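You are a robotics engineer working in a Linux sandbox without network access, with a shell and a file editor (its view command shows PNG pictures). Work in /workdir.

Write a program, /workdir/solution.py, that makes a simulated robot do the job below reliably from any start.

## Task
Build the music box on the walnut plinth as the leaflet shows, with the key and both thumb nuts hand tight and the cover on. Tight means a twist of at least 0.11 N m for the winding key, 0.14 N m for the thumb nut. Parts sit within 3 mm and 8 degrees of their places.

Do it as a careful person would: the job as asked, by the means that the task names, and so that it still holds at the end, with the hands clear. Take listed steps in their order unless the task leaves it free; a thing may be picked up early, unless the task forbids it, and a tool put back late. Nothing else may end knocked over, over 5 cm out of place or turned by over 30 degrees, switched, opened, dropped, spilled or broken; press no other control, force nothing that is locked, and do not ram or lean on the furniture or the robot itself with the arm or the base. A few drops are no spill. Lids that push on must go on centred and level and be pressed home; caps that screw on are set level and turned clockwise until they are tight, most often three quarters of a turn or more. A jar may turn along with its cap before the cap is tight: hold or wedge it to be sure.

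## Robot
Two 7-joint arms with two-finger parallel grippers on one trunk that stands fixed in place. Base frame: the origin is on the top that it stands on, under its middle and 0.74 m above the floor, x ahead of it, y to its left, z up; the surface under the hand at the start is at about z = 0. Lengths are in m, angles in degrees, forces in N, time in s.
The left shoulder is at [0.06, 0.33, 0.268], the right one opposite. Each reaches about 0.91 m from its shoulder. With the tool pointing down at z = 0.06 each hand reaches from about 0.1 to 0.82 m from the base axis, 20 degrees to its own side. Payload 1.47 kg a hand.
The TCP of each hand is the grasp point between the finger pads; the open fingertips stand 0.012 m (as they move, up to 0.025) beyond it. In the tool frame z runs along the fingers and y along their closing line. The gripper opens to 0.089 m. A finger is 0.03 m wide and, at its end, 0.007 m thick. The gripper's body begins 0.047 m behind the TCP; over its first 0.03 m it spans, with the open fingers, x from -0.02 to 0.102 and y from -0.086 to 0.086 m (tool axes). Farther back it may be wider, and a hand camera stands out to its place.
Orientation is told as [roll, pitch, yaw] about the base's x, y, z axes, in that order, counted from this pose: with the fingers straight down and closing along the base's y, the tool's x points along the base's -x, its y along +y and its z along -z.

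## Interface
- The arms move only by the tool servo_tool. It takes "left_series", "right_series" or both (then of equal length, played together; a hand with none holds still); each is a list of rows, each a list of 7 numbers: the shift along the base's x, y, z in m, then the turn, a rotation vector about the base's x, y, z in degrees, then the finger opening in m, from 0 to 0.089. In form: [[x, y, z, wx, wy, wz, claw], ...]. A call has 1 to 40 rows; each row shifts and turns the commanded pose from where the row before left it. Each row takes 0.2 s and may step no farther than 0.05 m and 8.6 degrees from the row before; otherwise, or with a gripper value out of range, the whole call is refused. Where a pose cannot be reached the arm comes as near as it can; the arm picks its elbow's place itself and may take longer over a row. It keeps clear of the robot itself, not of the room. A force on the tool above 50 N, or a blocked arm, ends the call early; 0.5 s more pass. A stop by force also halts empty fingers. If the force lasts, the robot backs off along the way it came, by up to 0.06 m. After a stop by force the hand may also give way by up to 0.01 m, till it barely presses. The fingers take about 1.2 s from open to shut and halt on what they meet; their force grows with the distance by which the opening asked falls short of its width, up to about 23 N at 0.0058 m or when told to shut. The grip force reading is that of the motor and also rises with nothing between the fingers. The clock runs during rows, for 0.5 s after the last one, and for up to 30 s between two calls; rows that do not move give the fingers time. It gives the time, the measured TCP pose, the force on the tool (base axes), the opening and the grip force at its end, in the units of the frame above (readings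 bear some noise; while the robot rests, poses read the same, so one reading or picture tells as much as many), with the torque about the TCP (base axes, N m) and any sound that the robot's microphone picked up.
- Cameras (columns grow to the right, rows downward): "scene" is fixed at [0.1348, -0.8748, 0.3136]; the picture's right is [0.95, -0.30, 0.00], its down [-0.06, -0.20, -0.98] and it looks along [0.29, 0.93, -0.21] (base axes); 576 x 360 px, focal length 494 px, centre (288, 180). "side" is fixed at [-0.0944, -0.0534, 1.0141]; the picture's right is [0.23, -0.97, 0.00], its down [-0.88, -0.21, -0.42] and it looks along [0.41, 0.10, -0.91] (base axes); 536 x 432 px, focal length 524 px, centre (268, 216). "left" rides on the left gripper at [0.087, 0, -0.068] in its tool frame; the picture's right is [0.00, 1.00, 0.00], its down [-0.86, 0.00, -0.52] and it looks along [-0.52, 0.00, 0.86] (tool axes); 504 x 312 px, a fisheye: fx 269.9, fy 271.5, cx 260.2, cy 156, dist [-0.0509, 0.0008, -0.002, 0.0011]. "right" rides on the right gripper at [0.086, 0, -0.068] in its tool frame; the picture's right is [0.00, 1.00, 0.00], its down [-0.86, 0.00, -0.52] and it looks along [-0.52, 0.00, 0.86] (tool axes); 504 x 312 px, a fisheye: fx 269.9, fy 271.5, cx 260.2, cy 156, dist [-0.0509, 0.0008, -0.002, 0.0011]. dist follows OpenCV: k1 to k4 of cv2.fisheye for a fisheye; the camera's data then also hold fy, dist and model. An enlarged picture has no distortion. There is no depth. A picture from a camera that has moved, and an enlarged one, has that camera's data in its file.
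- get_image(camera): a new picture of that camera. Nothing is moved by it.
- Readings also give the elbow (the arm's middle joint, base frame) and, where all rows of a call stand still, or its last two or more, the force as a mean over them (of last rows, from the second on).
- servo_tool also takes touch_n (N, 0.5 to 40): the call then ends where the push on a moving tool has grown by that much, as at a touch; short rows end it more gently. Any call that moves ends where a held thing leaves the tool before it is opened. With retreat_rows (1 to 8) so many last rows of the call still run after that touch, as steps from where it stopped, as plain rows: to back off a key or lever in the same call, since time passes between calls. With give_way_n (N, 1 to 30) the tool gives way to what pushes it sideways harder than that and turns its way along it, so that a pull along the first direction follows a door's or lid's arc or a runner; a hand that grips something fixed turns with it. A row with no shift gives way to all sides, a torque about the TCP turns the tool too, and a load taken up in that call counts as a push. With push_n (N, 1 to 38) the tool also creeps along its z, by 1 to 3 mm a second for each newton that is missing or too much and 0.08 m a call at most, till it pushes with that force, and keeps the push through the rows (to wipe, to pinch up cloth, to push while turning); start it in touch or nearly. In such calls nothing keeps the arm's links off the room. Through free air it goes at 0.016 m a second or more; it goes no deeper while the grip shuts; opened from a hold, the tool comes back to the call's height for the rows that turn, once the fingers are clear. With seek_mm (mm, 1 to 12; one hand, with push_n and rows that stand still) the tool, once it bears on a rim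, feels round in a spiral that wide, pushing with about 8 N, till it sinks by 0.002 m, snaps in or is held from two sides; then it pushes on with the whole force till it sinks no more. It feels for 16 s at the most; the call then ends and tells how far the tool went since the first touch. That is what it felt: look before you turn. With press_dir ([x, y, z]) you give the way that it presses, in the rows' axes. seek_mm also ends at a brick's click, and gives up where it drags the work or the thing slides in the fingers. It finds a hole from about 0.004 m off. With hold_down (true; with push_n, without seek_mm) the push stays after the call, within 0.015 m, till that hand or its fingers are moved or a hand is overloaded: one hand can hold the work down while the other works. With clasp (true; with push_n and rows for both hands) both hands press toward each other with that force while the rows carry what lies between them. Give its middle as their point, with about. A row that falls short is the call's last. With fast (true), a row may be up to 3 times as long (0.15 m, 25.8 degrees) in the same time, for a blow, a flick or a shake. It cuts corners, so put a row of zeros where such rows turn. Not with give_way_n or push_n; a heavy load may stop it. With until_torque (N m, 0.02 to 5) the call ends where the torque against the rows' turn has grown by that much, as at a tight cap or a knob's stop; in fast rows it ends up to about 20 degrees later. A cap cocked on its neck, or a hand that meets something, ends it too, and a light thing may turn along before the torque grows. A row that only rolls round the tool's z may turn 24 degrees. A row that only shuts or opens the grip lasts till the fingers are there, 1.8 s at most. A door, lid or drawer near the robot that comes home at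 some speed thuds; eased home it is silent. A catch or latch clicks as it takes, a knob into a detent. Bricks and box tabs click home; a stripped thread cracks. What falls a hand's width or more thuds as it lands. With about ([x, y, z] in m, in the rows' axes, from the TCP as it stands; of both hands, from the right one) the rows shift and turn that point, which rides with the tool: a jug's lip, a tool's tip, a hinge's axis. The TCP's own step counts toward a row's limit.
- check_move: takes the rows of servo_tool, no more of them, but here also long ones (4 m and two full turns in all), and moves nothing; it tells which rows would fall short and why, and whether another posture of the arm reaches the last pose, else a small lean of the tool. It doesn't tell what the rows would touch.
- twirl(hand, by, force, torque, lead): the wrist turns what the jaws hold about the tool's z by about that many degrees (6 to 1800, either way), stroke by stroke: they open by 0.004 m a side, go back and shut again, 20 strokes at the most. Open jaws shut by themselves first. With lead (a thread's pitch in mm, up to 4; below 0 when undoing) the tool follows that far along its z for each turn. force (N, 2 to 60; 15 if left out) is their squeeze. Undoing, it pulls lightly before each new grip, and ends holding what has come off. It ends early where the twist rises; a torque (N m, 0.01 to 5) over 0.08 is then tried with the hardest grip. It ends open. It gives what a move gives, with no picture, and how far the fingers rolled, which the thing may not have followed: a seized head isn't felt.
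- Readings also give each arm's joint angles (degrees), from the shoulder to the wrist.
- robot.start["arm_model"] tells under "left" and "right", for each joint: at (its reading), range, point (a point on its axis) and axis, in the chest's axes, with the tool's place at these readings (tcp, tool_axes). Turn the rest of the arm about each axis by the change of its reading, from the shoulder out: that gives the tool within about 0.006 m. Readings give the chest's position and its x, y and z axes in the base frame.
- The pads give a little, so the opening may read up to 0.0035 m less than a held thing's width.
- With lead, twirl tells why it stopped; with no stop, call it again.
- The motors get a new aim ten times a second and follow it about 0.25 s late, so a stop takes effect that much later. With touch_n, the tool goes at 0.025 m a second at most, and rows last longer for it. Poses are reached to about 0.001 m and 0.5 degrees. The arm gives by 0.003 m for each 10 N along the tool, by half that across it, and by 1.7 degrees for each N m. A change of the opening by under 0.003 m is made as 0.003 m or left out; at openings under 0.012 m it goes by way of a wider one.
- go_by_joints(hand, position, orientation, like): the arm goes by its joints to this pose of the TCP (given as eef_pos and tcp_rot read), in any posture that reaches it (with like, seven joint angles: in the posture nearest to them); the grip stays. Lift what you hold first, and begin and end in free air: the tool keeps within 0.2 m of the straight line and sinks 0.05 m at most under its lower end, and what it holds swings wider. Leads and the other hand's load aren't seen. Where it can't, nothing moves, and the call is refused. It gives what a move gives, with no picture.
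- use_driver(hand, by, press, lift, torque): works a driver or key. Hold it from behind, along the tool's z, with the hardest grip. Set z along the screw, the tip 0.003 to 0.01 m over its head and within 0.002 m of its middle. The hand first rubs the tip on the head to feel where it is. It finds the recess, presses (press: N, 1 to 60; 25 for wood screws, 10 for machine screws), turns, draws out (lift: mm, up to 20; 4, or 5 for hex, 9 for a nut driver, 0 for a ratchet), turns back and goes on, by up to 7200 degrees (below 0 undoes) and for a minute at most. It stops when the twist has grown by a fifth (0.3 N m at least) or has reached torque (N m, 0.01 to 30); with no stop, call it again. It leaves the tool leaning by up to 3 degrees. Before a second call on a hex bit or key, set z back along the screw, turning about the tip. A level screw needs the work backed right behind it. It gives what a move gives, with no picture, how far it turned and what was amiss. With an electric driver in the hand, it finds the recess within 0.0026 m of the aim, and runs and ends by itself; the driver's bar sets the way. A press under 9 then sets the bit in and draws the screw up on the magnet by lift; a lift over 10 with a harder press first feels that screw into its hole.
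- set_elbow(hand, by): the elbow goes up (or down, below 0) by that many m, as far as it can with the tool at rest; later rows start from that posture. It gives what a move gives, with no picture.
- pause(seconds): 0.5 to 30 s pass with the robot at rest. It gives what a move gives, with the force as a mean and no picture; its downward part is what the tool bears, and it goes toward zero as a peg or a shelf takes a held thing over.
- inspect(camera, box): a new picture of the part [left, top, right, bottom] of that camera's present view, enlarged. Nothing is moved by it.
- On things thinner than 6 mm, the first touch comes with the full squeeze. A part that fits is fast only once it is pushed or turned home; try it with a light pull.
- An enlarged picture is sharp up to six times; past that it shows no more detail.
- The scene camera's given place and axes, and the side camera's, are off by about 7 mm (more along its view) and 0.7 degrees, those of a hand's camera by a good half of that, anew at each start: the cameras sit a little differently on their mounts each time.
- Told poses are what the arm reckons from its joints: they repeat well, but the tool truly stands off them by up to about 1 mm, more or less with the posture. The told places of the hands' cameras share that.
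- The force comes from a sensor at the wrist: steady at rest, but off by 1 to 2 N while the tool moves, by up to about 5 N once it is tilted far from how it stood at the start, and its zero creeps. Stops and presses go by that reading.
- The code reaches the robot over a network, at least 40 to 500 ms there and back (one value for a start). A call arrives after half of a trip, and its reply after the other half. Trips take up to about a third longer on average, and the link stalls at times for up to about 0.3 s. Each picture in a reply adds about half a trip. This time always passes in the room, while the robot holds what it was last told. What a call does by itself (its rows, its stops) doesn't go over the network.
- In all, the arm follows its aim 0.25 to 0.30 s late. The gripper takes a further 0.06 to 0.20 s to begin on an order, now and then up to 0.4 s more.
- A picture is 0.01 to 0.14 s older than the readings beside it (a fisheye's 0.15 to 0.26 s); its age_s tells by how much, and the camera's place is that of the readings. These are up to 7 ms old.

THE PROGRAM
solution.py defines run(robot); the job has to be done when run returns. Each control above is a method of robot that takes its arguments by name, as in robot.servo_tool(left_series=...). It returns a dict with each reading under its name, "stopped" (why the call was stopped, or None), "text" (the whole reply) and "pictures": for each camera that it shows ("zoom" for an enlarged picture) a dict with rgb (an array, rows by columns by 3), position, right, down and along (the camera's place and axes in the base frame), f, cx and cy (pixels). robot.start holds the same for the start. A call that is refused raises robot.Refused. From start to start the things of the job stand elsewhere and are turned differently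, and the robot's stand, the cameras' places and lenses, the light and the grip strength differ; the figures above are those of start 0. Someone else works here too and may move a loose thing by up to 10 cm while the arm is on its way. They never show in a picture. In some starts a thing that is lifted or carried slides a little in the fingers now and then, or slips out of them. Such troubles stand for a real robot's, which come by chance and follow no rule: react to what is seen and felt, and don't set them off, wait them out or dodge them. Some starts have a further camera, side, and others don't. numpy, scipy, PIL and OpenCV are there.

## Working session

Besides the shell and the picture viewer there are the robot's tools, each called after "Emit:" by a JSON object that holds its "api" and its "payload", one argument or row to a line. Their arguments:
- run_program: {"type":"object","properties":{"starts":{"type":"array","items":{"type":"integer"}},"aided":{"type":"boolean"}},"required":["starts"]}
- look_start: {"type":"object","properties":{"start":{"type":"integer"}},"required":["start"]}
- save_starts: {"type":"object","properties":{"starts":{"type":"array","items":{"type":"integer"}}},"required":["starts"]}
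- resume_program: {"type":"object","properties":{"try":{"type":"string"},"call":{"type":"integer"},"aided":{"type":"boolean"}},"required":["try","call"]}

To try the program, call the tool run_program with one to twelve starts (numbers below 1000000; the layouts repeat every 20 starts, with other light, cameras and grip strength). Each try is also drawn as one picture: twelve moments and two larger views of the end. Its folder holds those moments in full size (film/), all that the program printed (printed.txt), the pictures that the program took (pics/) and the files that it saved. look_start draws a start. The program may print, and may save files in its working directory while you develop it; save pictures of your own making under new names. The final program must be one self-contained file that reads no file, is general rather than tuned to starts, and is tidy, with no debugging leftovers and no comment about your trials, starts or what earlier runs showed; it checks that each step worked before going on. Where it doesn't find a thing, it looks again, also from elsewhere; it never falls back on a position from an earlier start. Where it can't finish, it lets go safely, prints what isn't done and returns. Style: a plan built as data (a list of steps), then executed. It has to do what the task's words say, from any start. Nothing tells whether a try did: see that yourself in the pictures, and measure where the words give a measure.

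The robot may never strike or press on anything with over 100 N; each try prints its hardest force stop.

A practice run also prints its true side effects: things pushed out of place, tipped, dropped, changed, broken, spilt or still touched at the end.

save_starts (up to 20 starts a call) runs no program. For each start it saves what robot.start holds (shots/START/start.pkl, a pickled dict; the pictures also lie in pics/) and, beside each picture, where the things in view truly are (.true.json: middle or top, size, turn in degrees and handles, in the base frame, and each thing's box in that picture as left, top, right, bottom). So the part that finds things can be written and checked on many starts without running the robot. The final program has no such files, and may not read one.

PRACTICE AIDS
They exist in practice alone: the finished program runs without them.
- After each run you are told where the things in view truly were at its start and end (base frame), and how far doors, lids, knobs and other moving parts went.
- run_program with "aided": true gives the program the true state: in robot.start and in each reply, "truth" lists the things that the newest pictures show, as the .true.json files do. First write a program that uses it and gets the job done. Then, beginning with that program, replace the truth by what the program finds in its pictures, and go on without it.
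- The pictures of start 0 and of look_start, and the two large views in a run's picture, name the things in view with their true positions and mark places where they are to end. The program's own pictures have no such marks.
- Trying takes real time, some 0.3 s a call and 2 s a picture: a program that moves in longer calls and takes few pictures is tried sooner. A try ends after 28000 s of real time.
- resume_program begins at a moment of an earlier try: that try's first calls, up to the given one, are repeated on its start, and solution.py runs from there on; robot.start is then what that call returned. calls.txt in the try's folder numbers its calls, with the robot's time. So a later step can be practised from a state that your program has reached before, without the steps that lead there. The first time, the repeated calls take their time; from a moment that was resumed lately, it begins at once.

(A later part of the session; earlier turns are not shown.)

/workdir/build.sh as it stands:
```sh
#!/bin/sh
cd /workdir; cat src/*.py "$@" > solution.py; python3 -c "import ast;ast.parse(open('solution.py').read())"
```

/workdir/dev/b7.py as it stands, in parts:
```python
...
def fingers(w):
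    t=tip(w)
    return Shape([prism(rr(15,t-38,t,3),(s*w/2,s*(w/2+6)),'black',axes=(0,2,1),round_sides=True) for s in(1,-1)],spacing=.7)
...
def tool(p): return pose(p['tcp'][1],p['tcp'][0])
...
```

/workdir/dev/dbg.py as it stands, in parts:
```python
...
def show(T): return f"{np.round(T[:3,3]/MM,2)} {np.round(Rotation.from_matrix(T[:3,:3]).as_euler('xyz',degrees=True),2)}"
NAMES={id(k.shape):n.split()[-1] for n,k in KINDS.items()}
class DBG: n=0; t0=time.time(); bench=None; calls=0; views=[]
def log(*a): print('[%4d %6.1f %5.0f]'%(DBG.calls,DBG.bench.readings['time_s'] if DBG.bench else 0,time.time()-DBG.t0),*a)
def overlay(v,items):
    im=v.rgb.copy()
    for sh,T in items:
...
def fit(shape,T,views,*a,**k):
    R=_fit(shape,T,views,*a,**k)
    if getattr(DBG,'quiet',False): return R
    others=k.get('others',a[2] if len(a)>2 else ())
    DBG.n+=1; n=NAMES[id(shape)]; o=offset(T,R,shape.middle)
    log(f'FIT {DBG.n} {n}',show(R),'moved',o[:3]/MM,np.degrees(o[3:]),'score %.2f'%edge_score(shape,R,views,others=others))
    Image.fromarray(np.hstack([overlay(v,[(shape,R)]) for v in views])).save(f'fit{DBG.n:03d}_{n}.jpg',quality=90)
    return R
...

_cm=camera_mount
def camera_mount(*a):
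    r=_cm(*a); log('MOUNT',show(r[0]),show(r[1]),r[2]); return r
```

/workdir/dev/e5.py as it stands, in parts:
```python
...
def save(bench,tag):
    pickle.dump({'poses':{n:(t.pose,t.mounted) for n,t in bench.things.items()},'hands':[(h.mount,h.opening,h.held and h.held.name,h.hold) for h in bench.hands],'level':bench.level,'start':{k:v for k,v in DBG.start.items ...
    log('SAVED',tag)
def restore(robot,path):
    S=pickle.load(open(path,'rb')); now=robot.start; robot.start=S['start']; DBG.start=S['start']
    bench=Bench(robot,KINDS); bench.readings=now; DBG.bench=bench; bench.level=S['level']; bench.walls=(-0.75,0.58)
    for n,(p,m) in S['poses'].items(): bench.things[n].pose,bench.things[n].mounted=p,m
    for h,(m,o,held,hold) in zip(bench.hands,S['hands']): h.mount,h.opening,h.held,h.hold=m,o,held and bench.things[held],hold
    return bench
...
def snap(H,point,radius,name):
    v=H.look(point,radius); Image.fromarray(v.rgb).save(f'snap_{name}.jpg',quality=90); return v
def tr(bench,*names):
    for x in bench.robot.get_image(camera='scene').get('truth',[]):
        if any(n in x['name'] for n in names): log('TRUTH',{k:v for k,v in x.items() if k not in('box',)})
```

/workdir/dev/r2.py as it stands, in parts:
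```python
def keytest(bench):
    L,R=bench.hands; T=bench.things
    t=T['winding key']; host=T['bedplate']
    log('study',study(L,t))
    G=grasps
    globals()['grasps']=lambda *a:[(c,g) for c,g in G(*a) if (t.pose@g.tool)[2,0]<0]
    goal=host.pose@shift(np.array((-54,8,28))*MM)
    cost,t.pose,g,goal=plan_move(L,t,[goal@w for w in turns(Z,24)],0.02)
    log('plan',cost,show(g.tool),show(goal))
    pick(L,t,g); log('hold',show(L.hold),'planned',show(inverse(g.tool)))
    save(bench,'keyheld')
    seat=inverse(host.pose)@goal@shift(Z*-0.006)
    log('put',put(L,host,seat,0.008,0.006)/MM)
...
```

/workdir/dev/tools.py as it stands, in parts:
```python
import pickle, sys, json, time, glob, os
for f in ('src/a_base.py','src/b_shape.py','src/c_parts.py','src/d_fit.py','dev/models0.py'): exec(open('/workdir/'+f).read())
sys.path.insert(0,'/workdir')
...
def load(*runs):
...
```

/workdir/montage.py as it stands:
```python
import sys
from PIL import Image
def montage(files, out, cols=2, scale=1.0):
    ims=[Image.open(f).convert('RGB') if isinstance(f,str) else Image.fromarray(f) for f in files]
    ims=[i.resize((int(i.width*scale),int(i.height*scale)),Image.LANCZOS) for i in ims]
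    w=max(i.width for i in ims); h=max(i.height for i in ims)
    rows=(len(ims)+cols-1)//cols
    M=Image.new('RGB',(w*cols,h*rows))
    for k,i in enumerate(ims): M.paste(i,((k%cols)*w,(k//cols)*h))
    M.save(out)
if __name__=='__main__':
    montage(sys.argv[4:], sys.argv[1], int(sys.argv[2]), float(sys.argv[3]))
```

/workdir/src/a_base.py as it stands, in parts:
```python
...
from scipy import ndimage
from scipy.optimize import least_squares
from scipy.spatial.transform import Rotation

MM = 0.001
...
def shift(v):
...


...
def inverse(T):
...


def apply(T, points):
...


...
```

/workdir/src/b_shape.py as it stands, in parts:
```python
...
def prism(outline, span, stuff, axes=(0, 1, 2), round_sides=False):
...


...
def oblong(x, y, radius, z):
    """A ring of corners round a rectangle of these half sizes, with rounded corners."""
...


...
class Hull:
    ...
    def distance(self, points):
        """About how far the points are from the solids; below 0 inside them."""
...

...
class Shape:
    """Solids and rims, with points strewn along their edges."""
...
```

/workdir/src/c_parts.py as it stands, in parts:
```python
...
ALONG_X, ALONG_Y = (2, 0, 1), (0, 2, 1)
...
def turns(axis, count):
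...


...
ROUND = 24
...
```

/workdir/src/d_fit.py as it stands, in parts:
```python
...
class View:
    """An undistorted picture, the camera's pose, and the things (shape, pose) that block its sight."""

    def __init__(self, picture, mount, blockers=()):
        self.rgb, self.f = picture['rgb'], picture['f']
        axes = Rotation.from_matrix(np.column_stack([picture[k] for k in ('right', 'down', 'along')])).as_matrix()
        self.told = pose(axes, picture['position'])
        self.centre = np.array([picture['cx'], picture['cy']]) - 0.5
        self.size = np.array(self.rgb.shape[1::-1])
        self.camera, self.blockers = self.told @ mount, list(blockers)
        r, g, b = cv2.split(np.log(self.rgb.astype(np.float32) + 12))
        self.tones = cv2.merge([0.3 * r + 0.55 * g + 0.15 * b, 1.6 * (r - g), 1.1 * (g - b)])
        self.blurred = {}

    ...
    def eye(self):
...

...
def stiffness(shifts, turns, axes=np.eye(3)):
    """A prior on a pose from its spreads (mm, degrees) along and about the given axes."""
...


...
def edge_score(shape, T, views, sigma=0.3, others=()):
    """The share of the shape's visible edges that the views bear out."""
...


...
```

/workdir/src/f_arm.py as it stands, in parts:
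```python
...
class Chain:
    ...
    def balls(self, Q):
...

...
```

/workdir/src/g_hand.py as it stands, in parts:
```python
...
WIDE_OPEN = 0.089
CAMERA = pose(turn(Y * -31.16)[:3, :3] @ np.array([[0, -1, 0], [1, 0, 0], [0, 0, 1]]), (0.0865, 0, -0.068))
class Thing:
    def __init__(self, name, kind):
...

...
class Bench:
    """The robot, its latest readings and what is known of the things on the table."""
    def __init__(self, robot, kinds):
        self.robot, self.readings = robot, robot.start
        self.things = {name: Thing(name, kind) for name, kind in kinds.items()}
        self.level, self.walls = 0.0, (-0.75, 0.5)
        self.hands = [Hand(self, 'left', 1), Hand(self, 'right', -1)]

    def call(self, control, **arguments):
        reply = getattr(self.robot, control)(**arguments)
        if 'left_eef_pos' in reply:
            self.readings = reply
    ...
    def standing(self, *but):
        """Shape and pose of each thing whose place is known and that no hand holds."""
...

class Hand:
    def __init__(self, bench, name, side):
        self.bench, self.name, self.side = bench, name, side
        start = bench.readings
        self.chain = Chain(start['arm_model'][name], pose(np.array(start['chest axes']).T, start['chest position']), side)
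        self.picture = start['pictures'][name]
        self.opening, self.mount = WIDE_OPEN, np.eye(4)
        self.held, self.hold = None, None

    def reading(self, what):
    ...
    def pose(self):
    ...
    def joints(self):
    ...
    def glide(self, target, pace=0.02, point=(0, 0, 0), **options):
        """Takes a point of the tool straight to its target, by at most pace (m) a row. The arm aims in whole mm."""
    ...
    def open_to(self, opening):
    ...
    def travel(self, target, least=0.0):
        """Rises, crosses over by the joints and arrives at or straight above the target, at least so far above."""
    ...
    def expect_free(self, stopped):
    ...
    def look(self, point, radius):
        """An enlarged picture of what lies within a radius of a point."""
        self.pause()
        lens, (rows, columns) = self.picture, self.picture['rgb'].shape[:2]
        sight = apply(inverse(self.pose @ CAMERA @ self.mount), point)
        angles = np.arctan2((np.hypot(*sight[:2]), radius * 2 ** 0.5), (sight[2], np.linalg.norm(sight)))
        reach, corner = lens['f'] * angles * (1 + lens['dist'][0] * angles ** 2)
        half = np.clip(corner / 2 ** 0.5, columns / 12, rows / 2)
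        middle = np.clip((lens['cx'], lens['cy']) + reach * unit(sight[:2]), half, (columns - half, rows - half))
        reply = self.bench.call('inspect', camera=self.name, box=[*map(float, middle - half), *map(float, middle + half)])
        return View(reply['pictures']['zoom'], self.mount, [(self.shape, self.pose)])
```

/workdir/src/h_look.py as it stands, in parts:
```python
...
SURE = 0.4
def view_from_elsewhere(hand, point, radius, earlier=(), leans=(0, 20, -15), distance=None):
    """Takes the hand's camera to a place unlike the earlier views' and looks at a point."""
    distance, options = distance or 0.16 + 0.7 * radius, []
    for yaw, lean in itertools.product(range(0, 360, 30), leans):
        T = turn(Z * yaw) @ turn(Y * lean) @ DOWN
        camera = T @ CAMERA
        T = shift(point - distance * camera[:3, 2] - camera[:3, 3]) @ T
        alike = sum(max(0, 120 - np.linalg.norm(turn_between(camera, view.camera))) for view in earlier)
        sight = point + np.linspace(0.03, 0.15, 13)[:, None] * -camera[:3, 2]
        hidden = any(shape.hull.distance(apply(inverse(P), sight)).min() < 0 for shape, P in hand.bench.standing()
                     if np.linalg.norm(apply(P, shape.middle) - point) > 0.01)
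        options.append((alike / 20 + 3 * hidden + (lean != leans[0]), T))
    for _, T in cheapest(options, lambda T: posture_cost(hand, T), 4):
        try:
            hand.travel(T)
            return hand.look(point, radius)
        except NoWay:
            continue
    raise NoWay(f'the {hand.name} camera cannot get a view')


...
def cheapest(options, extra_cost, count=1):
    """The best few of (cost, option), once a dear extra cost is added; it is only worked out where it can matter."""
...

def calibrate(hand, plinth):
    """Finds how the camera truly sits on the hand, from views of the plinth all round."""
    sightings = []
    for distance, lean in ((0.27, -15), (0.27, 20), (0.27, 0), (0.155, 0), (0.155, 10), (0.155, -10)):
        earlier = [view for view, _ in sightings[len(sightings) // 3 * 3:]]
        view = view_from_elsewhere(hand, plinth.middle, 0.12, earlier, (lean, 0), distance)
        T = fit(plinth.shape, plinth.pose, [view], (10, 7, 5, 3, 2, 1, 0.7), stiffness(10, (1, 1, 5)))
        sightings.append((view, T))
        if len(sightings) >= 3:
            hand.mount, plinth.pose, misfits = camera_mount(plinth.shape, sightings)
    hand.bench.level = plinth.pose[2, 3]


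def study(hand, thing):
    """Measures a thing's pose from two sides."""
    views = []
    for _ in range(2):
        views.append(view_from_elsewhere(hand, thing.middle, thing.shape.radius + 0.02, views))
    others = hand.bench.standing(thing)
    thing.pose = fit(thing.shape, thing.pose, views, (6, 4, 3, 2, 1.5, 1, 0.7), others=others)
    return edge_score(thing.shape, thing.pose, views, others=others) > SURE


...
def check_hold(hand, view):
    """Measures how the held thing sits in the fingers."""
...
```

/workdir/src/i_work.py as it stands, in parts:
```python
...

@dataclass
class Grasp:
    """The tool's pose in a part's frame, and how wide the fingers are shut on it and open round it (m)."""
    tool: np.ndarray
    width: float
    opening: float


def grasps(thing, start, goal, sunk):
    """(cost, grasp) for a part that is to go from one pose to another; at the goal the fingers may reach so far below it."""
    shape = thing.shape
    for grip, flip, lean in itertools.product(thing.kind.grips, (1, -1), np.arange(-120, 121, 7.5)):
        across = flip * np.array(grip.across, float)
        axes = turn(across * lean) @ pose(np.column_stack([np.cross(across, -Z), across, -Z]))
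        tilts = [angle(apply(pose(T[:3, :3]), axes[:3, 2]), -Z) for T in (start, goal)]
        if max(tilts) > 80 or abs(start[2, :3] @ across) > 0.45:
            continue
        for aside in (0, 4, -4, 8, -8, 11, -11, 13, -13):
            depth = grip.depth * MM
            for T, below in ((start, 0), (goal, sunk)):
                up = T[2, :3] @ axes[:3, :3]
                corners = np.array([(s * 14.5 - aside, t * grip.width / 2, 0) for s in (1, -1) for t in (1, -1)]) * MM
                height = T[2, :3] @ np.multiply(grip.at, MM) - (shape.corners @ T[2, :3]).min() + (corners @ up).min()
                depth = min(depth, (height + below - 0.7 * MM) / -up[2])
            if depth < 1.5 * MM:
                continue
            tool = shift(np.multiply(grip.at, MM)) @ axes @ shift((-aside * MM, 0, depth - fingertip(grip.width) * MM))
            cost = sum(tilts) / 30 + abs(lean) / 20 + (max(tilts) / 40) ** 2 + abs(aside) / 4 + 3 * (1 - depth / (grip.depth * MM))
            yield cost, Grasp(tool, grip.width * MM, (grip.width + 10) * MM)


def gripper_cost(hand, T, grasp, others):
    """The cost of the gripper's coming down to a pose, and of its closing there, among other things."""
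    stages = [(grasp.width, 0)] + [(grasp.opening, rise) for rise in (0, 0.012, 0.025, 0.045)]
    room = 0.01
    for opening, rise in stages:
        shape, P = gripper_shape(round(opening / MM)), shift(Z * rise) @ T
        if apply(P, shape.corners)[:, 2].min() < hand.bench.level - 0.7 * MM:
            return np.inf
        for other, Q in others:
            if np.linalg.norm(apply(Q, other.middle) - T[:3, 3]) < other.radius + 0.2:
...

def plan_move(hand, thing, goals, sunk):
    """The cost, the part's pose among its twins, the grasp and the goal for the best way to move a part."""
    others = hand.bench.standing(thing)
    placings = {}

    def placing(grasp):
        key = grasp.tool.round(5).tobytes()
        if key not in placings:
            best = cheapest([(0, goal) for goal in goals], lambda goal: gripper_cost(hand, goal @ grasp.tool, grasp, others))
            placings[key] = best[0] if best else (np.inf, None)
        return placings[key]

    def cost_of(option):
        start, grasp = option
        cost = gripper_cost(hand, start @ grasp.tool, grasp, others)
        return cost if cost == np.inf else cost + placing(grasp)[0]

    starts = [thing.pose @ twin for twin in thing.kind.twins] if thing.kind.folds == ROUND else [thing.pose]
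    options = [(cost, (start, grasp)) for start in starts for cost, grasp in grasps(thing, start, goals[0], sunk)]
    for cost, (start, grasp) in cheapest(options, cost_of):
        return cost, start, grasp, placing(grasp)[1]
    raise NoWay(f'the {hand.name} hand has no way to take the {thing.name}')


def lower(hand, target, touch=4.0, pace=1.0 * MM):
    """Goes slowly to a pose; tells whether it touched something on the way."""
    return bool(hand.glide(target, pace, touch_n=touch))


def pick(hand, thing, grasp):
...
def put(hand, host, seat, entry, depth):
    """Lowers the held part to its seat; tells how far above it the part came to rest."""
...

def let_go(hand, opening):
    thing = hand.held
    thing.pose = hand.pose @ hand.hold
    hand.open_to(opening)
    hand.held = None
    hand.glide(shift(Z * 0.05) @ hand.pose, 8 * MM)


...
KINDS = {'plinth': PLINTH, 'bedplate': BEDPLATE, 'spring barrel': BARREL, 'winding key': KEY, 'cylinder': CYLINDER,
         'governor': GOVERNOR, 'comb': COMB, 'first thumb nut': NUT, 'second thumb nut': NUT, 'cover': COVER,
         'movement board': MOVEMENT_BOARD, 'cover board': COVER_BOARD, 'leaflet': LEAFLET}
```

View /workdir/pics/t.png

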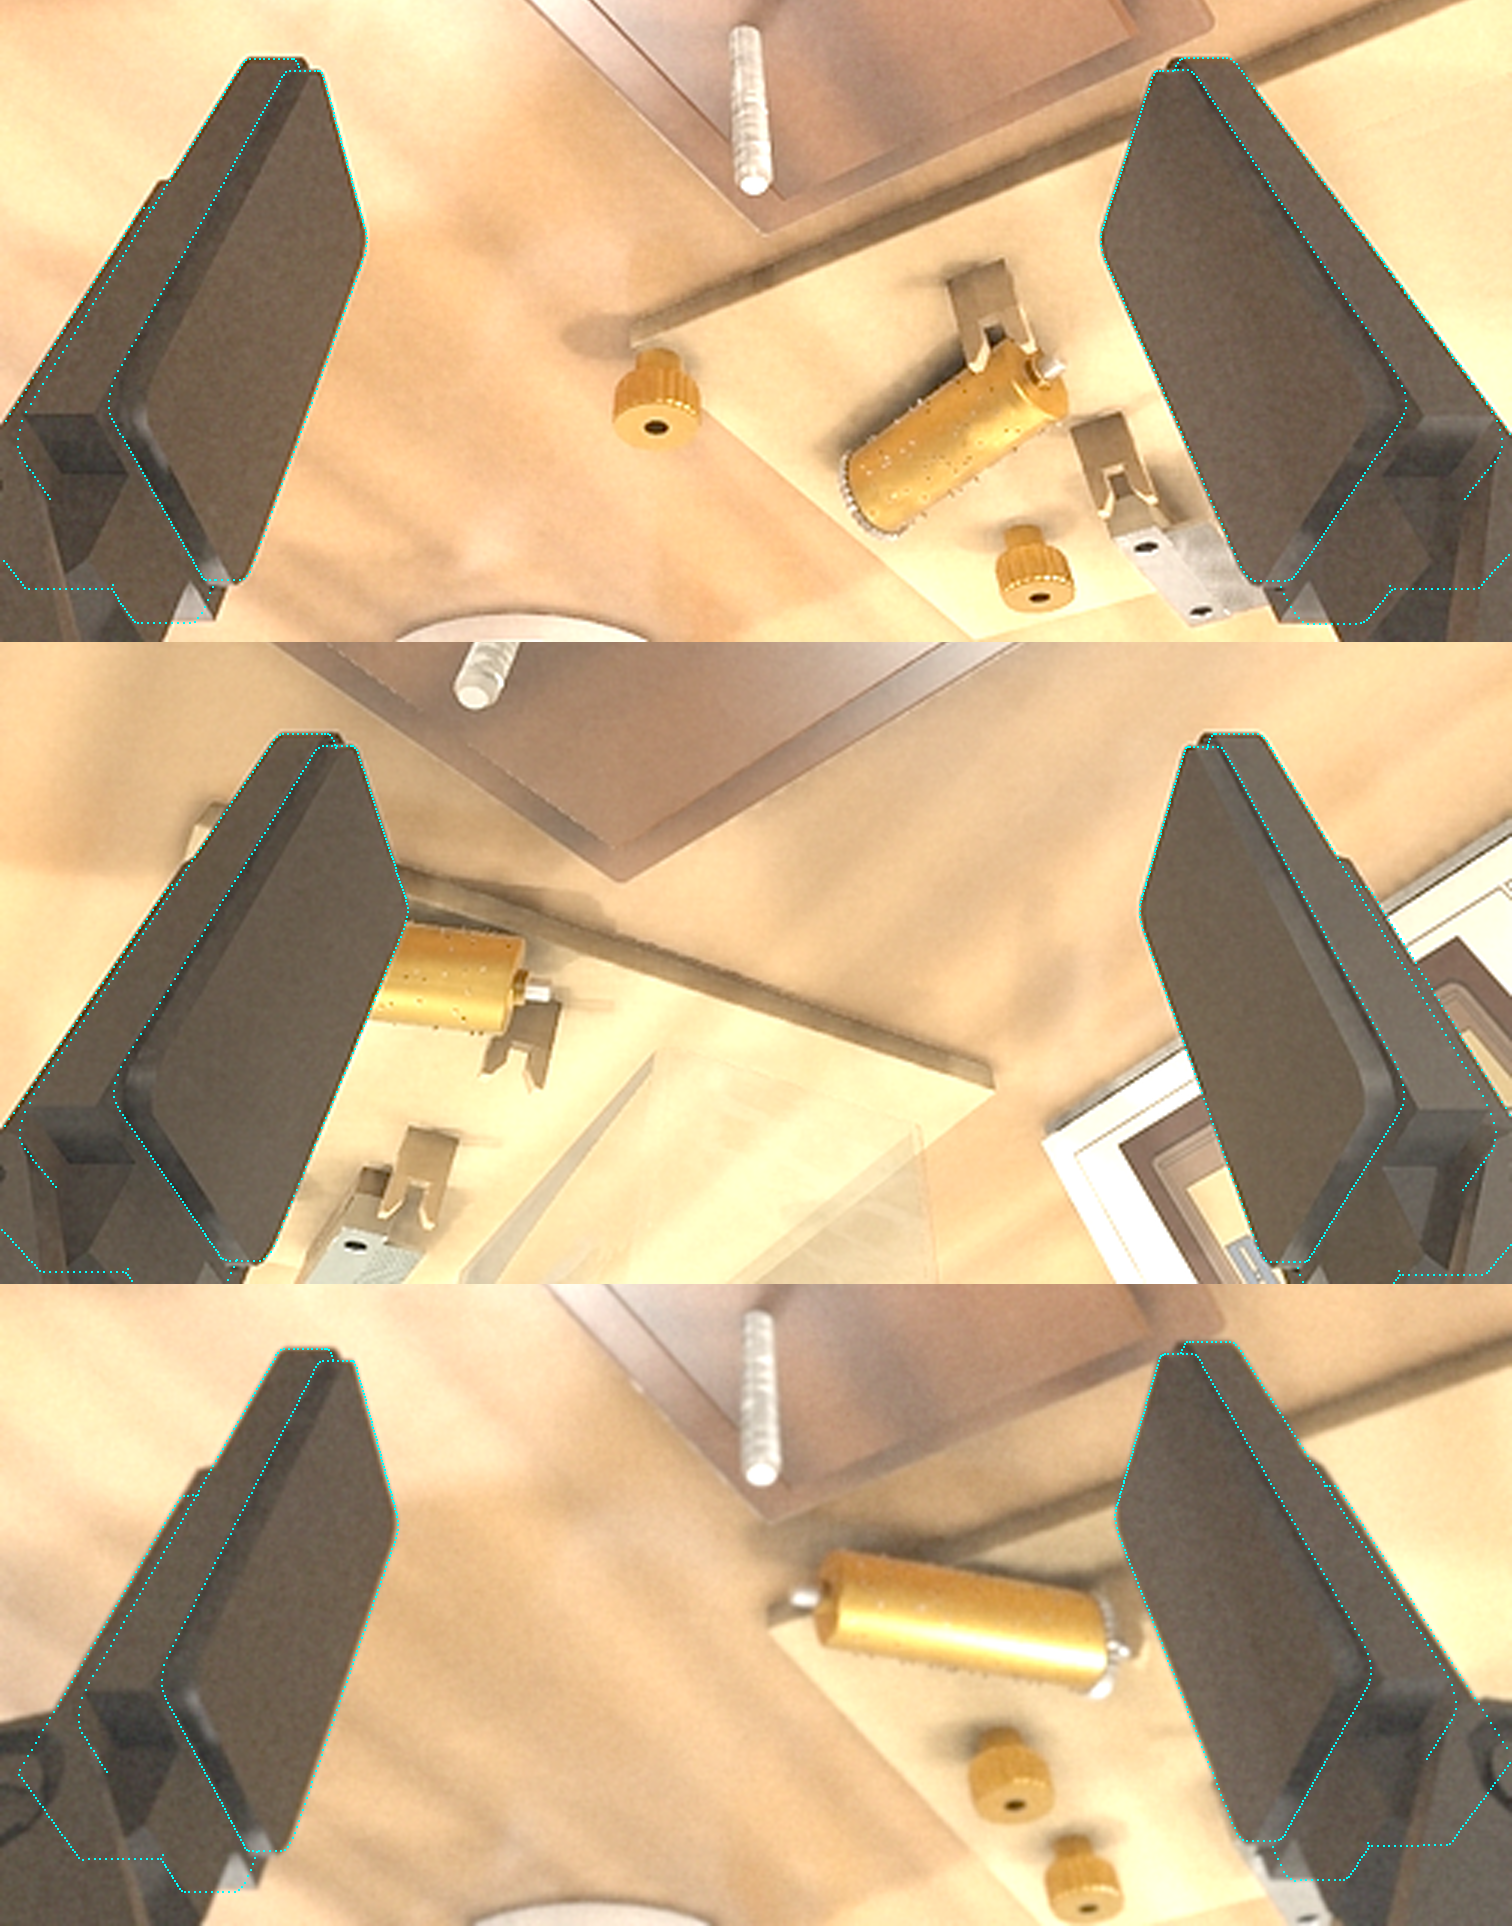

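```bash
cd /workdir && python3 - <<'E'
import re
def sub(f,a,b,n=1):
    s=open(f).read(); assert a in s,(f,a); open(f,'w').write(s.replace(a,b) if n==0 else s.replace(a,b,n))
s=open('src/d_fit.py').read(); s=s[:s.index('\n\ndef camera_mount')]; open('src/d_fit.py','w').write(s)
sub('src/a_base.py','from scipy.optimize import least_squares\n','')
sub('src/d_fit.py','''    def __init__(self, picture, mount, blockers=()):
        self.rgb, self.f = picture['rgb'], picture['f']
        axes = Rotation.from_matrix(np.column_stack([picture[k] for k in ('right', 'down', 'along')])).as_matrix()
        self.told = pose(axes, picture['position'])
''','''    def __init__(self, picture, camera, blockers=()):
        self.rgb, self.f = picture['rgb'], picture['f']
''')
sub('src/d_fit.py',"self.camera, self.blockers = self.told @ mount, list(blockers)","self.camera, self.blockers = camera, list(blockers)")
s=open('src/g_hand.py').read()
s=re.sub(r'CAMERA = .*\n','',s); open('src/g_hand.py','w').write(s)
sub('src/g_hand.py','''        self.picture = start['pictures'][name]
        self.opening, self.mount = WIDE_OPEN, np.eye(4)
        self.held, self.hold = None, None
''','''        self.lens = lens = start['pictures'][name]
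        axes = Rotation.from_matrix(np.column_stack([lens[k] for k in ('right', 'down', 'along')])).as_matrix()
        self.camera = inverse(self.pose) @ pose(axes, lens['position'])
        self.opening, self.held, self.hold = WIDE_OPEN, None, None
''')
sub('src/g_hand.py',"lens, (rows, columns) = self.picture, self.picture['rgb'].shape[:2]\n        sight = apply(inverse(self.pose @ CAMERA @ self.mount), point)","lens, (rows, columns) = self.lens, self.lens['rgb'].shape[:2]\n        sight = apply(inverse(self.pose @ self.camera), point)")
sub('src/g_hand.py',"View(reply['pictures']['zoom'], self.mount,","View(reply['pictures']['zoom'], self.pose @ self.camera,")
sub('src/g_hand.py','''        self.level, self.walls = 0.0, (-0.75, 0.5)
        self.hands = [Hand(self, 'left', 1), Hand(self, 'right', -1)]
''','''        self.hands = [Hand(self, 'left', 1), Hand(self, 'right', -1)]
        left = self.hands[0]
        outermost = (left.chain.balls(left.joints[None])[0, :, 1] + left.chain.ball_radius).max()
        self.level, self.walls = 0.0, [-0.75, max(0.5, outermost + 0.015)]
''')
sub('src/h_look.py','camera = T @ CAMERA','camera = T @ hand.camera')
s=open('src/h_look.py').read()
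a=s.index('def calibrate'); b=s.index('def study')
s=s[:a]+'''def calibrate(hand):
    """Finds how the camera truly sits on the hand from where it sees the open fingers."""
    view = hand.look(hand.pose[:3, 3], 0.08)
    view.blockers = []
    seen = fit(OPEN_FINGERS, hand.pose, [view], (10, 7, 5, 3, 2, 1, 0.7, 0.5), stiffness(6, 1))
    if edge_score(OPEN_FINGERS, seen, [view]) < SURE:
        return False
    hand.camera = inverse(seen) @ view.camera
    return True


'''+s[b:]
open('src/h_look.py','w').write(s)
s=open('src/c_parts.py').read()
s+='''

def open_fingers_shape():
    """The outline of the wide open fingers in the tool frame: pads, plates and ribs."""
    layers = ((14.4, -25.6, 10.9, 44.4, 47.5), (15, -28.6, 12.35, 47.5, 52.1), (7, -28.6, -1.9, 52.1, 59.1))
    shape = Shape([prism([(x, z + (back + tip) / 2) for x, z, _ in oblong(half, (tip - back) / 2, 2, 0)],
                         (s * inner, s * outer), 'robot', ALONG_Y) for half, back, tip, inner, outer in layers for s in (1, -1)],
                  spacing=0.7)
    shape.crease[:] = False
    return shape


OPEN_FINGERS = open_fingers_shape()
'''
open('src/c_parts.py','w').write(s)
# dev
s=open('dev/dbg.py').read(); s=s[:s.index('\n_cm=camera_mount')]
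s=s.replace("class DBG:","NAMES[id(OPEN_FINGERS)]='fingers'\nclass DBG:"); open('dev/dbg.py','w').write(s)
sub('dev/e5.py','h.mount,h.opening,h.held and','h.camera,h.opening,h.held and')
sub('dev/e5.py','h.mount,h.opening,h.held,h.hold=m','h.camera,h.opening,h.held,h.hold=m')
E
cat > dev/r1.py <<'E'
def run(robot):
    bench=restore(robot,'/workdir/runs/012_start15/state_barrel.pkl'); L,R=bench.hands; T=bench.things
    fresh=Bench(robot,KINDS)
    for h,f in zip(bench.hands,fresh.hands): h.camera=f.camera
    L.open_to(WIDE_OPEN); log(calibrate(L),show(L.camera)); log(calibrate(R),show(R.camera))
    T['spring barrel'].pose=T['bedplate'].pose@shift(np.array((-54,8,6))*MM)
    log(study(L,T['bedplate']))
    T['spring barrel'].pose=T['bedplate'].pose@shift(np.array((-54,8,6))*MM)
    T['plinth'].pose=T['bedplate'].pose@shift(Z*-.024)
    keytest(bench)
E
sed -n 1,3p dev/r2.py; python3 - <<'E'
import pickle,numpy as np
S=pickle.load(open('/workdir/runs/012_start15/state_barrel.pkl','rb'))
for n,(p,m) in S['poses'].items(): print(n,None if p is None else np.round(p[:3,3]*1000),m)
E
tail -5 runs/014_start15/printed.txt; sed -n 100,112p runs/012_start15/calls.txt | cut -c1-200
```

```text
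def keytest(bench):
    L,R=bench.hands; T=bench.things
    t=T['winding key']; host=T['bedplate']
plinth [301. -20.   1.] True
bedplate [301. -21.  25.] True
spring barrel [309.  33.  46.] True
winding key [393. 104.   8.] False
cylinder [ 322. -240.   25.] False
governor [163. 196.   1.] False
comb [ 322. -343.   17.] False
first thumb nut [ 353. -147.    1.] False
second thumb nut [ 264. -329.    9.] False
cover [ 409. -280.    9.] False
movement board [325. 220.   1.] False
cover board [ 347. -284.    1.] False
leaflet [590.   0.   1.] False
    pick(H,t,g); log('hold',show(H.hold),'planned',show(inverse(g.tool)))
    ~~~~^^^^^^^
  File "solution.py", line 1036, in pick
    raise Trouble(f'the {thing.name} is not where it was')
<run_path>.Trouble: the spring barrel is not where it was
100 156.8 s inspect
101 158.3 s pause
102 158.6 s inspect
103 160.2 s servo_tool
104 163.4 s servo_tool
105 166.0 s servo_tool
106 167.5 s servo_tool
107 170.0 s servo_tool
108 171.3 s pause
109 171.7 s inspect
```

```bash
cd /workdir && python3 - <<'E'
s=open('dev/dbg.py').read()
s=s.replace("def log(*a): print(","def log(*a):\n    with open('log.txt','a') as f: _log(f,*a)\ndef _log(f,*a): print(").replace("time.time()-DBG.t0),*a)","time.time()-DBG.t0),*a,file=f)")
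open('dev/dbg.py','w').write(s)
E
./build.sh dev/dbg.py dev/e5.py dev/r2.py dev/r1.py
```

```text
(no output)
```

Emit:
{"api": "resume_program", "payload": {
  "try": "012_start15",
  "call": 109,
  "aided": true
}}

```text
start 15: the program crashed; ended at 198 s after 17 calls; force stops 0; side effects: none; picture: runs/016_start15/film.png
truly, at the start (base frame, m): walnut plinth middle [0.3, -0.02, 0.03], turned -90.0 degrees; bedplate middle [0.373, 0.22, 0.032], turned -90.0 degrees; spring barrel middle [0.301, 0.199, 0.016], turned -13.0 degrees; pinned cylinder middle [0.322, -0.24, 0.024], turned -87.0 degrees; fan governor middle [0.163, 0.196, 0.017], turned -13.0 degrees; steel comb middle [0.329, -0.343, 0.021], turned -87.0 degrees; clear cover middle [0.409, -0.28, 0.047], turned -87.0 degrees; winding key middle [0.39, 0.093, 0.005], turned -15.0 degrees; thumb nut middle [0.353, -0.147, 0.009], turned 67.0 degrees; thumb nut middle [0.264, -0.329, 0.017], turned -87.0 degrees; movement board middle [0.325, 0.22, 0.009], turned -90.0 degrees; music box leaflet middle [0.59, 0.0, 0.133], turned -88.0 degrees; cover board middle [0.347, -0.284, 0.016], turned -87.0 degrees; pen pot middle [0.65, 0.48, 0.049], turned -70.0 degrees
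truly, at the end (base frame, m): walnut plinth middle [0.3, -0.02, 0.03], turned -90.0 degrees; bedplate middle [0.301, -0.021, 0.039], turned -90.0 degrees; spring barrel middle [0.309, 0.033, 0.038], turned -28.0 degrees; pinned cylinder middle [0.322, -0.24, 0.024], turned -87.0 degrees; fan governor middle [0.163, 0.196, 0.017], turned -13.0 degrees; steel comb middle [0.329, -0.343, 0.021], turned -87.0 degrees; clear cover middle [0.409, -0.28, 0.047], turned -87.0 degrees; winding key middle [0.39, 0.093, 0.005], turned -15.0 degrees; thumb nut middle [0.353, -0.147, 0.009], turned 67.0 degrees; thumb nut middle [0.264, -0.329, 0.017], turned -87.0 degrees; movement board middle [0.325, 0.22, 0.009], turned -90.0 degrees; music box leaflet middle [0.59, 0.0, 0.133], turned -88.0 degrees; cover board middle [0.347, -0.284, 0.016], turned -87.0 degrees
Traceback (most recent call last):
  File "solution.py", line 1196, in run
    keytest(bench)
    ~~~~~~~^^^^^^^
  File "solution.py", line 1174, in keytest
    cost,t.pose,g,goal=plan_move(L,t,[goal@w for w in turns(Z,24)],0.02)
                       ~~~~~~~~~^^^^^^^^^^^^^^^^^^^^^^^^^^^^^^^^^^^^^^^^
  File "solution.py", line 1007, in plan_move
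    raise NoWay(f'the {hand.name} hand has no way to take the {thing.name}')
<run_path>.NoWay: the left hand has no way to take the winding key
```

```bash
cd /workdir && cut -c1-220 runs/016_start15/log.txt; ls runs/016_start15; python3 montage.py pics/t.png 2 1 runs/016_start15/fit*.jpg
```

```text
[   1  173.6     1] servo l 1 [0. 0. 0. 0. 0. 0.]  -> [307.2  32.7 124. ] [-1.3, 0.5, 90.8] F [0.1, 0.2, 0.1] Tz 0.0 w 88.8 q [ 49  -7   1 144  -1  42 -38] room 162 
[   3  174.9     3] FIT 1 fingers [306.46  32.16 127.15] [-179.24   -0.18  -89.21] moved [-0.66 -0.58  3.15] [ 0.31  0.55 -0.02] score 0.68
[   3  174.9     3] True [ 85.78  -0.28 -66.13] [-30.91  -0.51  90.04]
[   5  176.9     4] FIT 2 fingers [ 297.99 -360.02  309.1 ] [-179.96    0.12 -160.62] moved [-1.64  0.36  8.9 ] [ 0.13 -0.19 -0.52] score 0.72
[   5  176.9     4] True [ 84.74  -1.52 -59.57] [-30.99  -0.05  89.48]
[   6  179.4     6] go_by l    -> [299.4 -53.9 172.3] [-0.1, -0.1, 90.1] F [0.1, 0.0, 0.0] Tz 0.0 w 88.8 q [ 52   0   6 126   0  54 -32] room 140 
[   9  184.8    10] go_by l    -> [331.6  -6.  171.7] [0.1, -0.1, -149.7] F [0.0, -0.2, 0.1] Tz 0.0 w 88.8 q [ 46  -3   6 130   0  53  81] room 175 
[  11  186.1    12] FIT 3 bedplate [300.44 -20.82  23.24] [ -0.25  -0.01 -89.74] moved [-0.86 -0.1  -1.71] [-0.15  0.42 -0.43] score 0.63
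[  11  186.1    12] True
[  12  189.7    15] go_by l    -> [396.9 100.5  99.8] [0.0, 0.1, -120.2] F [0.1, 0.1, 0.0] Tz 0.0 w 88.8 q [ 36   0  -2 140   0  40  94] room 164 
[  15  196.4    20] go_by l    -> [393.5  83.3 100.2] [-0.1, 0.1, 120.1] F [-0.1, 0.1, 0.0] Tz 0.01 w 88.8 q [ 35   1   2 139   0  40 -23] room 166 
[  17  197.7    22] FIT 4 key [392.74 103.09   7.7 ] [105.02   0.19 -15.05] moved [-0.15 -0.64 -0.78] [ 0.07  0.18 -0.05] score 0.72
[  17  197.7    22] study True
calls.txt
film
film.png
fit001_fingers.jpg
fit002_fingers.jpg
fit003_bedplate.jpg
fit004_key.jpg
log.txt
pics
printed.txt
solution.py
```

View /workdir/pics/t.png

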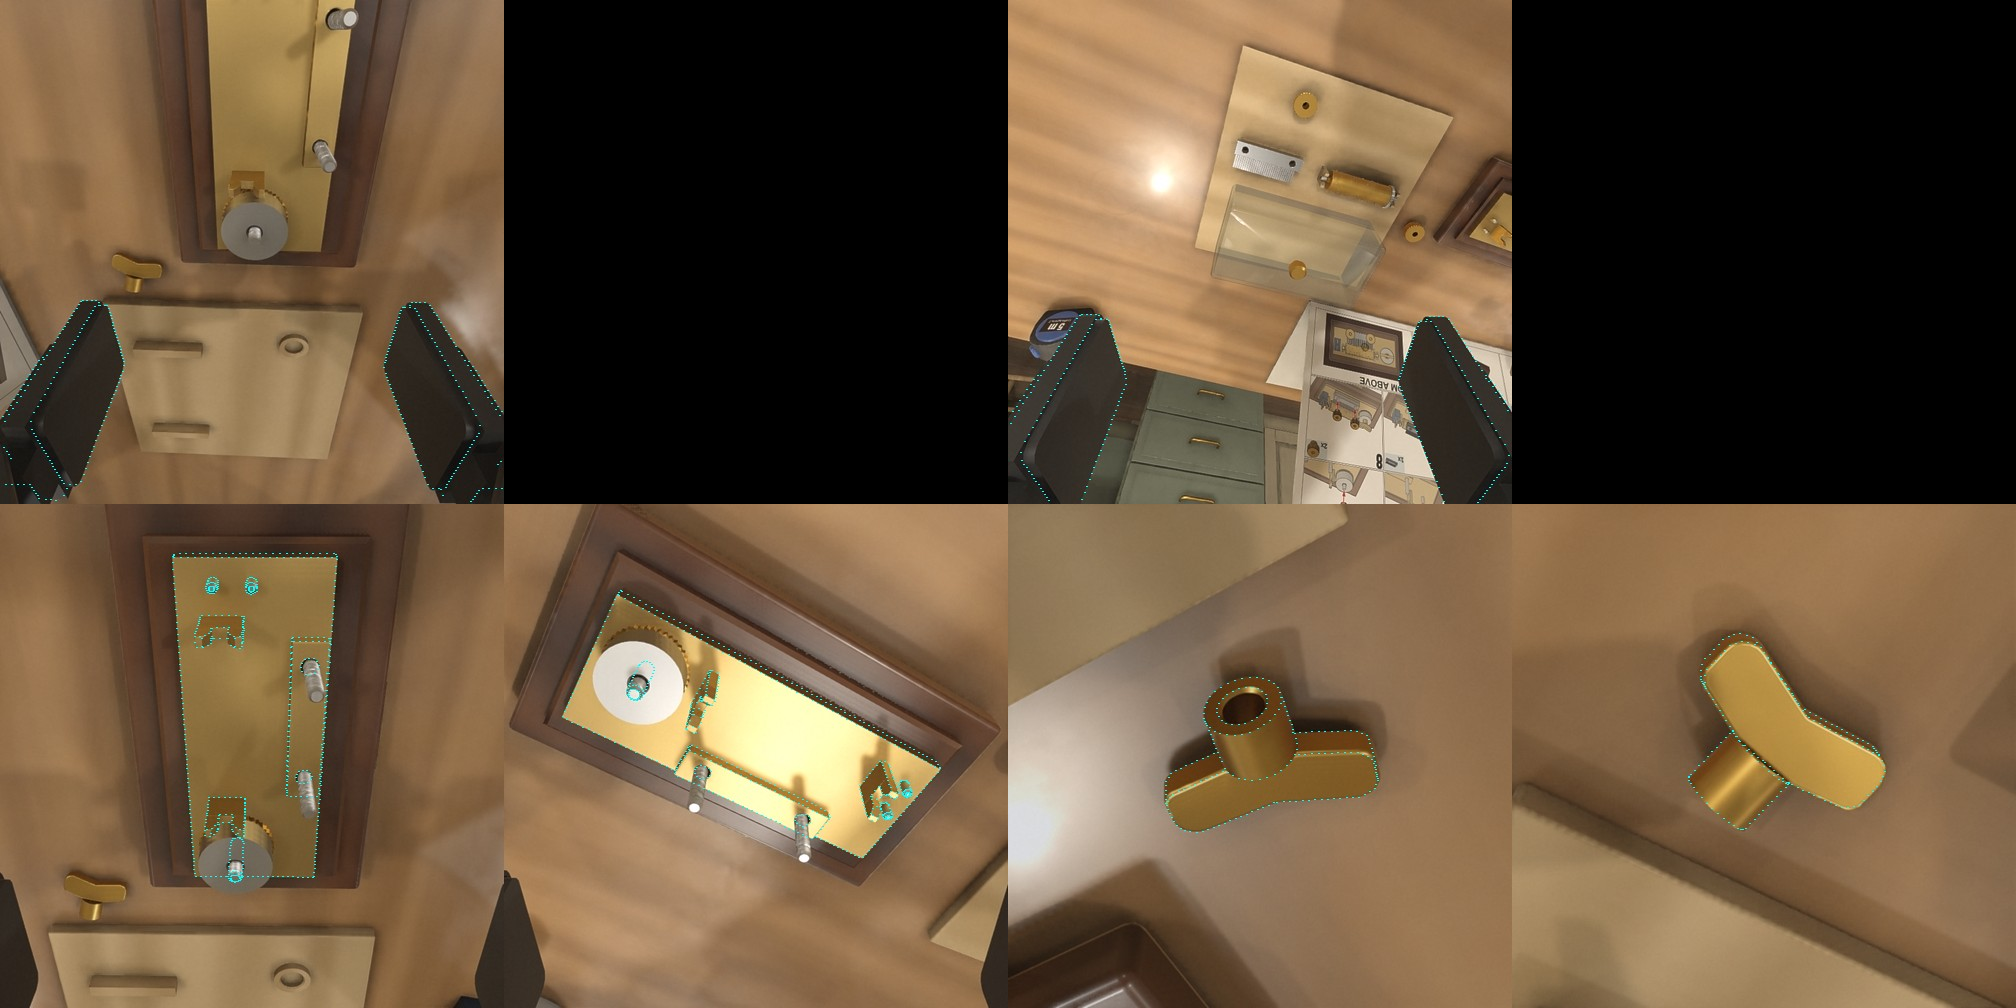

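```bash
cd /workdir && python3 - <<'E'
s=open('src/i_work.py').read()
a=s.index('def plan_move'); b=s.index('def lower')
s=s[:a]+'''@dataclass
class Move:
    """A part's way from one pose to another in one grasp."""
    cost: float
    hand: Hand
    start: np.ndarray
    grasp: Grasp
    goal: np.ndarray


def plan_moves(hand, thing, starts, goals, sunk=0.0, count=1):
    """The best few moves of a part from any of the starts to any of the goals."""
    others = hand.bench.standing(thing)
    placings = {}

    def placing(grasp):
        key = grasp.tool.round(5).tobytes()
        if key not in placings:
            best = cheapest([(0, goal) for goal in goals], lambda goal: gripper_cost(hand, goal @ grasp.tool, grasp, others))
            placings[key] = best[0] if best else (np.inf, None)
        return placings[key]

    def cost_of(option):
        start, grasp = option
        cost = gripper_cost(hand, start @ grasp.tool, grasp, others)
        return cost if cost == np.inf else cost + placing(grasp)[0]

    options = [(cost, (start, grasp)) for start in starts for cost, grasp in grasps(thing, start, goals[0], sunk)]
    return [Move(cost, hand, start, grasp, placing(grasp)[1]) for cost, (start, grasp) in cheapest(options, cost_of, count)]


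def present_poses(thing):
    return [thing.pose @ twin for twin in thing.kind.twins] if thing.kind.folds == ROUND else [thing.pose]


def spare_poses(hand, thing):
    """Poses of a thing, lying as it does now, on a bare stretch of the table."""
    spots = np.array([(x, y * hand.side, hand.bench.level) for x in np.arange(0.18, 0.44, 0.01) for y in np.arange(-0.1, 0.36, 0.01)])
    clear = [shape.hull.distance(apply(inverse(T), spots + 0.005 * Z)) for shape, T in hand.bench.standing(thing)]
    clear.append(np.linalg.norm((spots - hand.chain.shoulder)[:, :2], axis=1) - 0.16)
    spot = spots[np.argmax(np.minimum(np.min(clear, 0), 0.09) - 0.1 * np.linalg.norm(spots - thing.middle, axis=1))]
    rest = min(thing.kind.rests, key=lambda rest: abs(rest[2, 2] - thing.pose[2, 2]))
    return [shift(spot) @ T @ rest for T in turns(Z, 12)]


'''+s[b:]
s=s.replace('''def let_go(''','''def set_down(hand, goal):
    """Lowers the held part to a pose on the table."""
    hand.travel(goal @ inverse(hand.hold), 0.02)
    check_hold(hand, hand.look(apply(hand.pose @ hand.hold, hand.held.shape.middle), hand.held.shape.radius + 0.008))
    hand.expect_free(hand.glide(shift(Z * 0.004) @ goal @ inverse(hand.hold), 4 * MM, touch_n=6))
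    lower(hand, shift(Z * -0.002) @ goal @ inverse(hand.hold), 2.5, 0.5 * MM)


def let_go(''')
open('src/i_work.py','w').write(s)
E
cat > dev/r2.py <<'E'
def keytest(bench):
    L,R=bench.hands; T=bench.things
    t=T['winding key']; host=T['bedplate']
    log('study',study(L,t))
    goal=host.pose@shift(np.array((-54,8,28))*MM); goals=[goal@w for w in turns(Z,24)]
    m=plan_moves(L,t,[t.pose],goals,0.02); log('direct',len(m))
    if not m:
        m2=plan_moves(L,t,spare_poses(L,t),goals,0.02)[0]; log('second',m2.cost,show(m2.start),show(m2.grasp.tool),show(m2.goal))
        m1=plan_moves(L,t,[t.pose],[m2.start])[0]; log('first',m1.cost,show(m1.grasp.tool))
        pick(L,t,m1.grasp); set_down(L,m1.goal); let_go(L,m1.grasp.opening)
        log('study',study(L,t)); save(bench,'moved')
        m=plan_moves(L,t,[t.pose],goals,0.02)
    m=m[0]; g=m.grasp; goal=m.goal
    log('plan',m.cost,show(g.tool),show(goal))
    pick(L,t,g); log('hold',show(L.hold),'planned',show(inverse(g.tool)))
    save(bench,'keyheld')
    seat=inverse(host.pose)@goal@shift(Z*-0.006)
    log('put',put(L,host,seat,0.008,0.006)/MM)
    snap(L,apply(L.pose@L.hold,t.shape.middle),0.035,'on'); tr(bench,'key')
    save(bench,'keyon')
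    t.pose=L.pose@L.hold; L.open_to(g.opening); L.held=None
    snap(L,t.middle,0.035,'free'); tr(bench,'key')
    L.glide(shift(Z*0.04)@L.pose,8*MM)
    snap(L,t.middle,0.035,'free2'); tr(bench,'key')
    save(bench,'keyfree')
E
./build.sh dev/dbg.py dev/e5.py dev/r2.py dev/r1.py
```

```text
(no output)
```

Emit:
{"api": "resume_program", "payload": {
  "try": "012_start15",
  "call": 109,
  "aided": true
}}

```text
start 15: the program crashed; ended at 245 s after 45 calls; force stops 0; side effects: none; picture: runs/017_start15/film.png
truly, at the start (base frame, m): walnut plinth middle [0.3, -0.02, 0.03], turned -90.0 degrees; bedplate middle [0.373, 0.22, 0.032], turned -90.0 degrees; spring barrel middle [0.301, 0.199, 0.016], turned -13.0 degrees; pinned cylinder middle [0.322, -0.24, 0.024], turned -87.0 degrees; fan governor middle [0.163, 0.196, 0.017], turned -13.0 degrees; steel comb middle [0.329, -0.343, 0.021], turned -87.0 degrees; clear cover middle [0.409, -0.28, 0.047], turned -87.0 degrees; winding key middle [0.39, 0.093, 0.005], turned -15.0 degrees; thumb nut middle [0.353, -0.147, 0.009], turned 67.0 degrees; thumb nut middle [0.264, -0.329, 0.017], turned -87.0 degrees; movement board middle [0.325, 0.22, 0.009], turned -90.0 degrees; music box leaflet middle [0.59, 0.0, 0.133], turned -88.0 degrees; cover board middle [0.347, -0.284, 0.016], turned -87.0 degrees; pen pot middle [0.65, 0.48, 0.049], turned -70.0 degrees
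truly, at the end (base frame, m): walnut plinth middle [0.3, -0.02, 0.03], turned -90.0 degrees; bedplate middle [0.301, -0.021, 0.039], turned -90.0 degrees; spring barrel middle [0.309, 0.033, 0.038], turned -28.0 degrees; pinned cylinder middle [0.322, -0.24, 0.024], turned -87.0 degrees; fan governor middle [0.163, 0.196, 0.017], turned -13.0 degrees; steel comb middle [0.329, -0.343, 0.021], turned -87.0 degrees; clear cover middle [0.409, -0.28, 0.047], turned -87.0 degrees; winding key middle [0.42, 0.039, 0.005], turned 0.0 degrees; thumb nut middle [0.353, -0.147, 0.009], turned 67.0 degrees; thumb nut middle [0.264, -0.329, 0.017], turned -87.0 degrees; music box leaflet middle [0.59, 0.0, 0.133], turned -88.0 degrees; movement board middle [0.325, 0.22, 0.009], turned -90.0 degrees; cover board middle [0.347, -0.284, 0.016], turned -87.0 degrees
Traceback (most recent call last):
  File "solution.py", line 1230, in run
    keytest(bench)
    ~~~~~~~^^^^^^^
  File "solution.py", line 1208, in keytest
    m=m[0]; g=m.grasp; goal=m.goal
      ~^^^
IndexError: list index out of range
```

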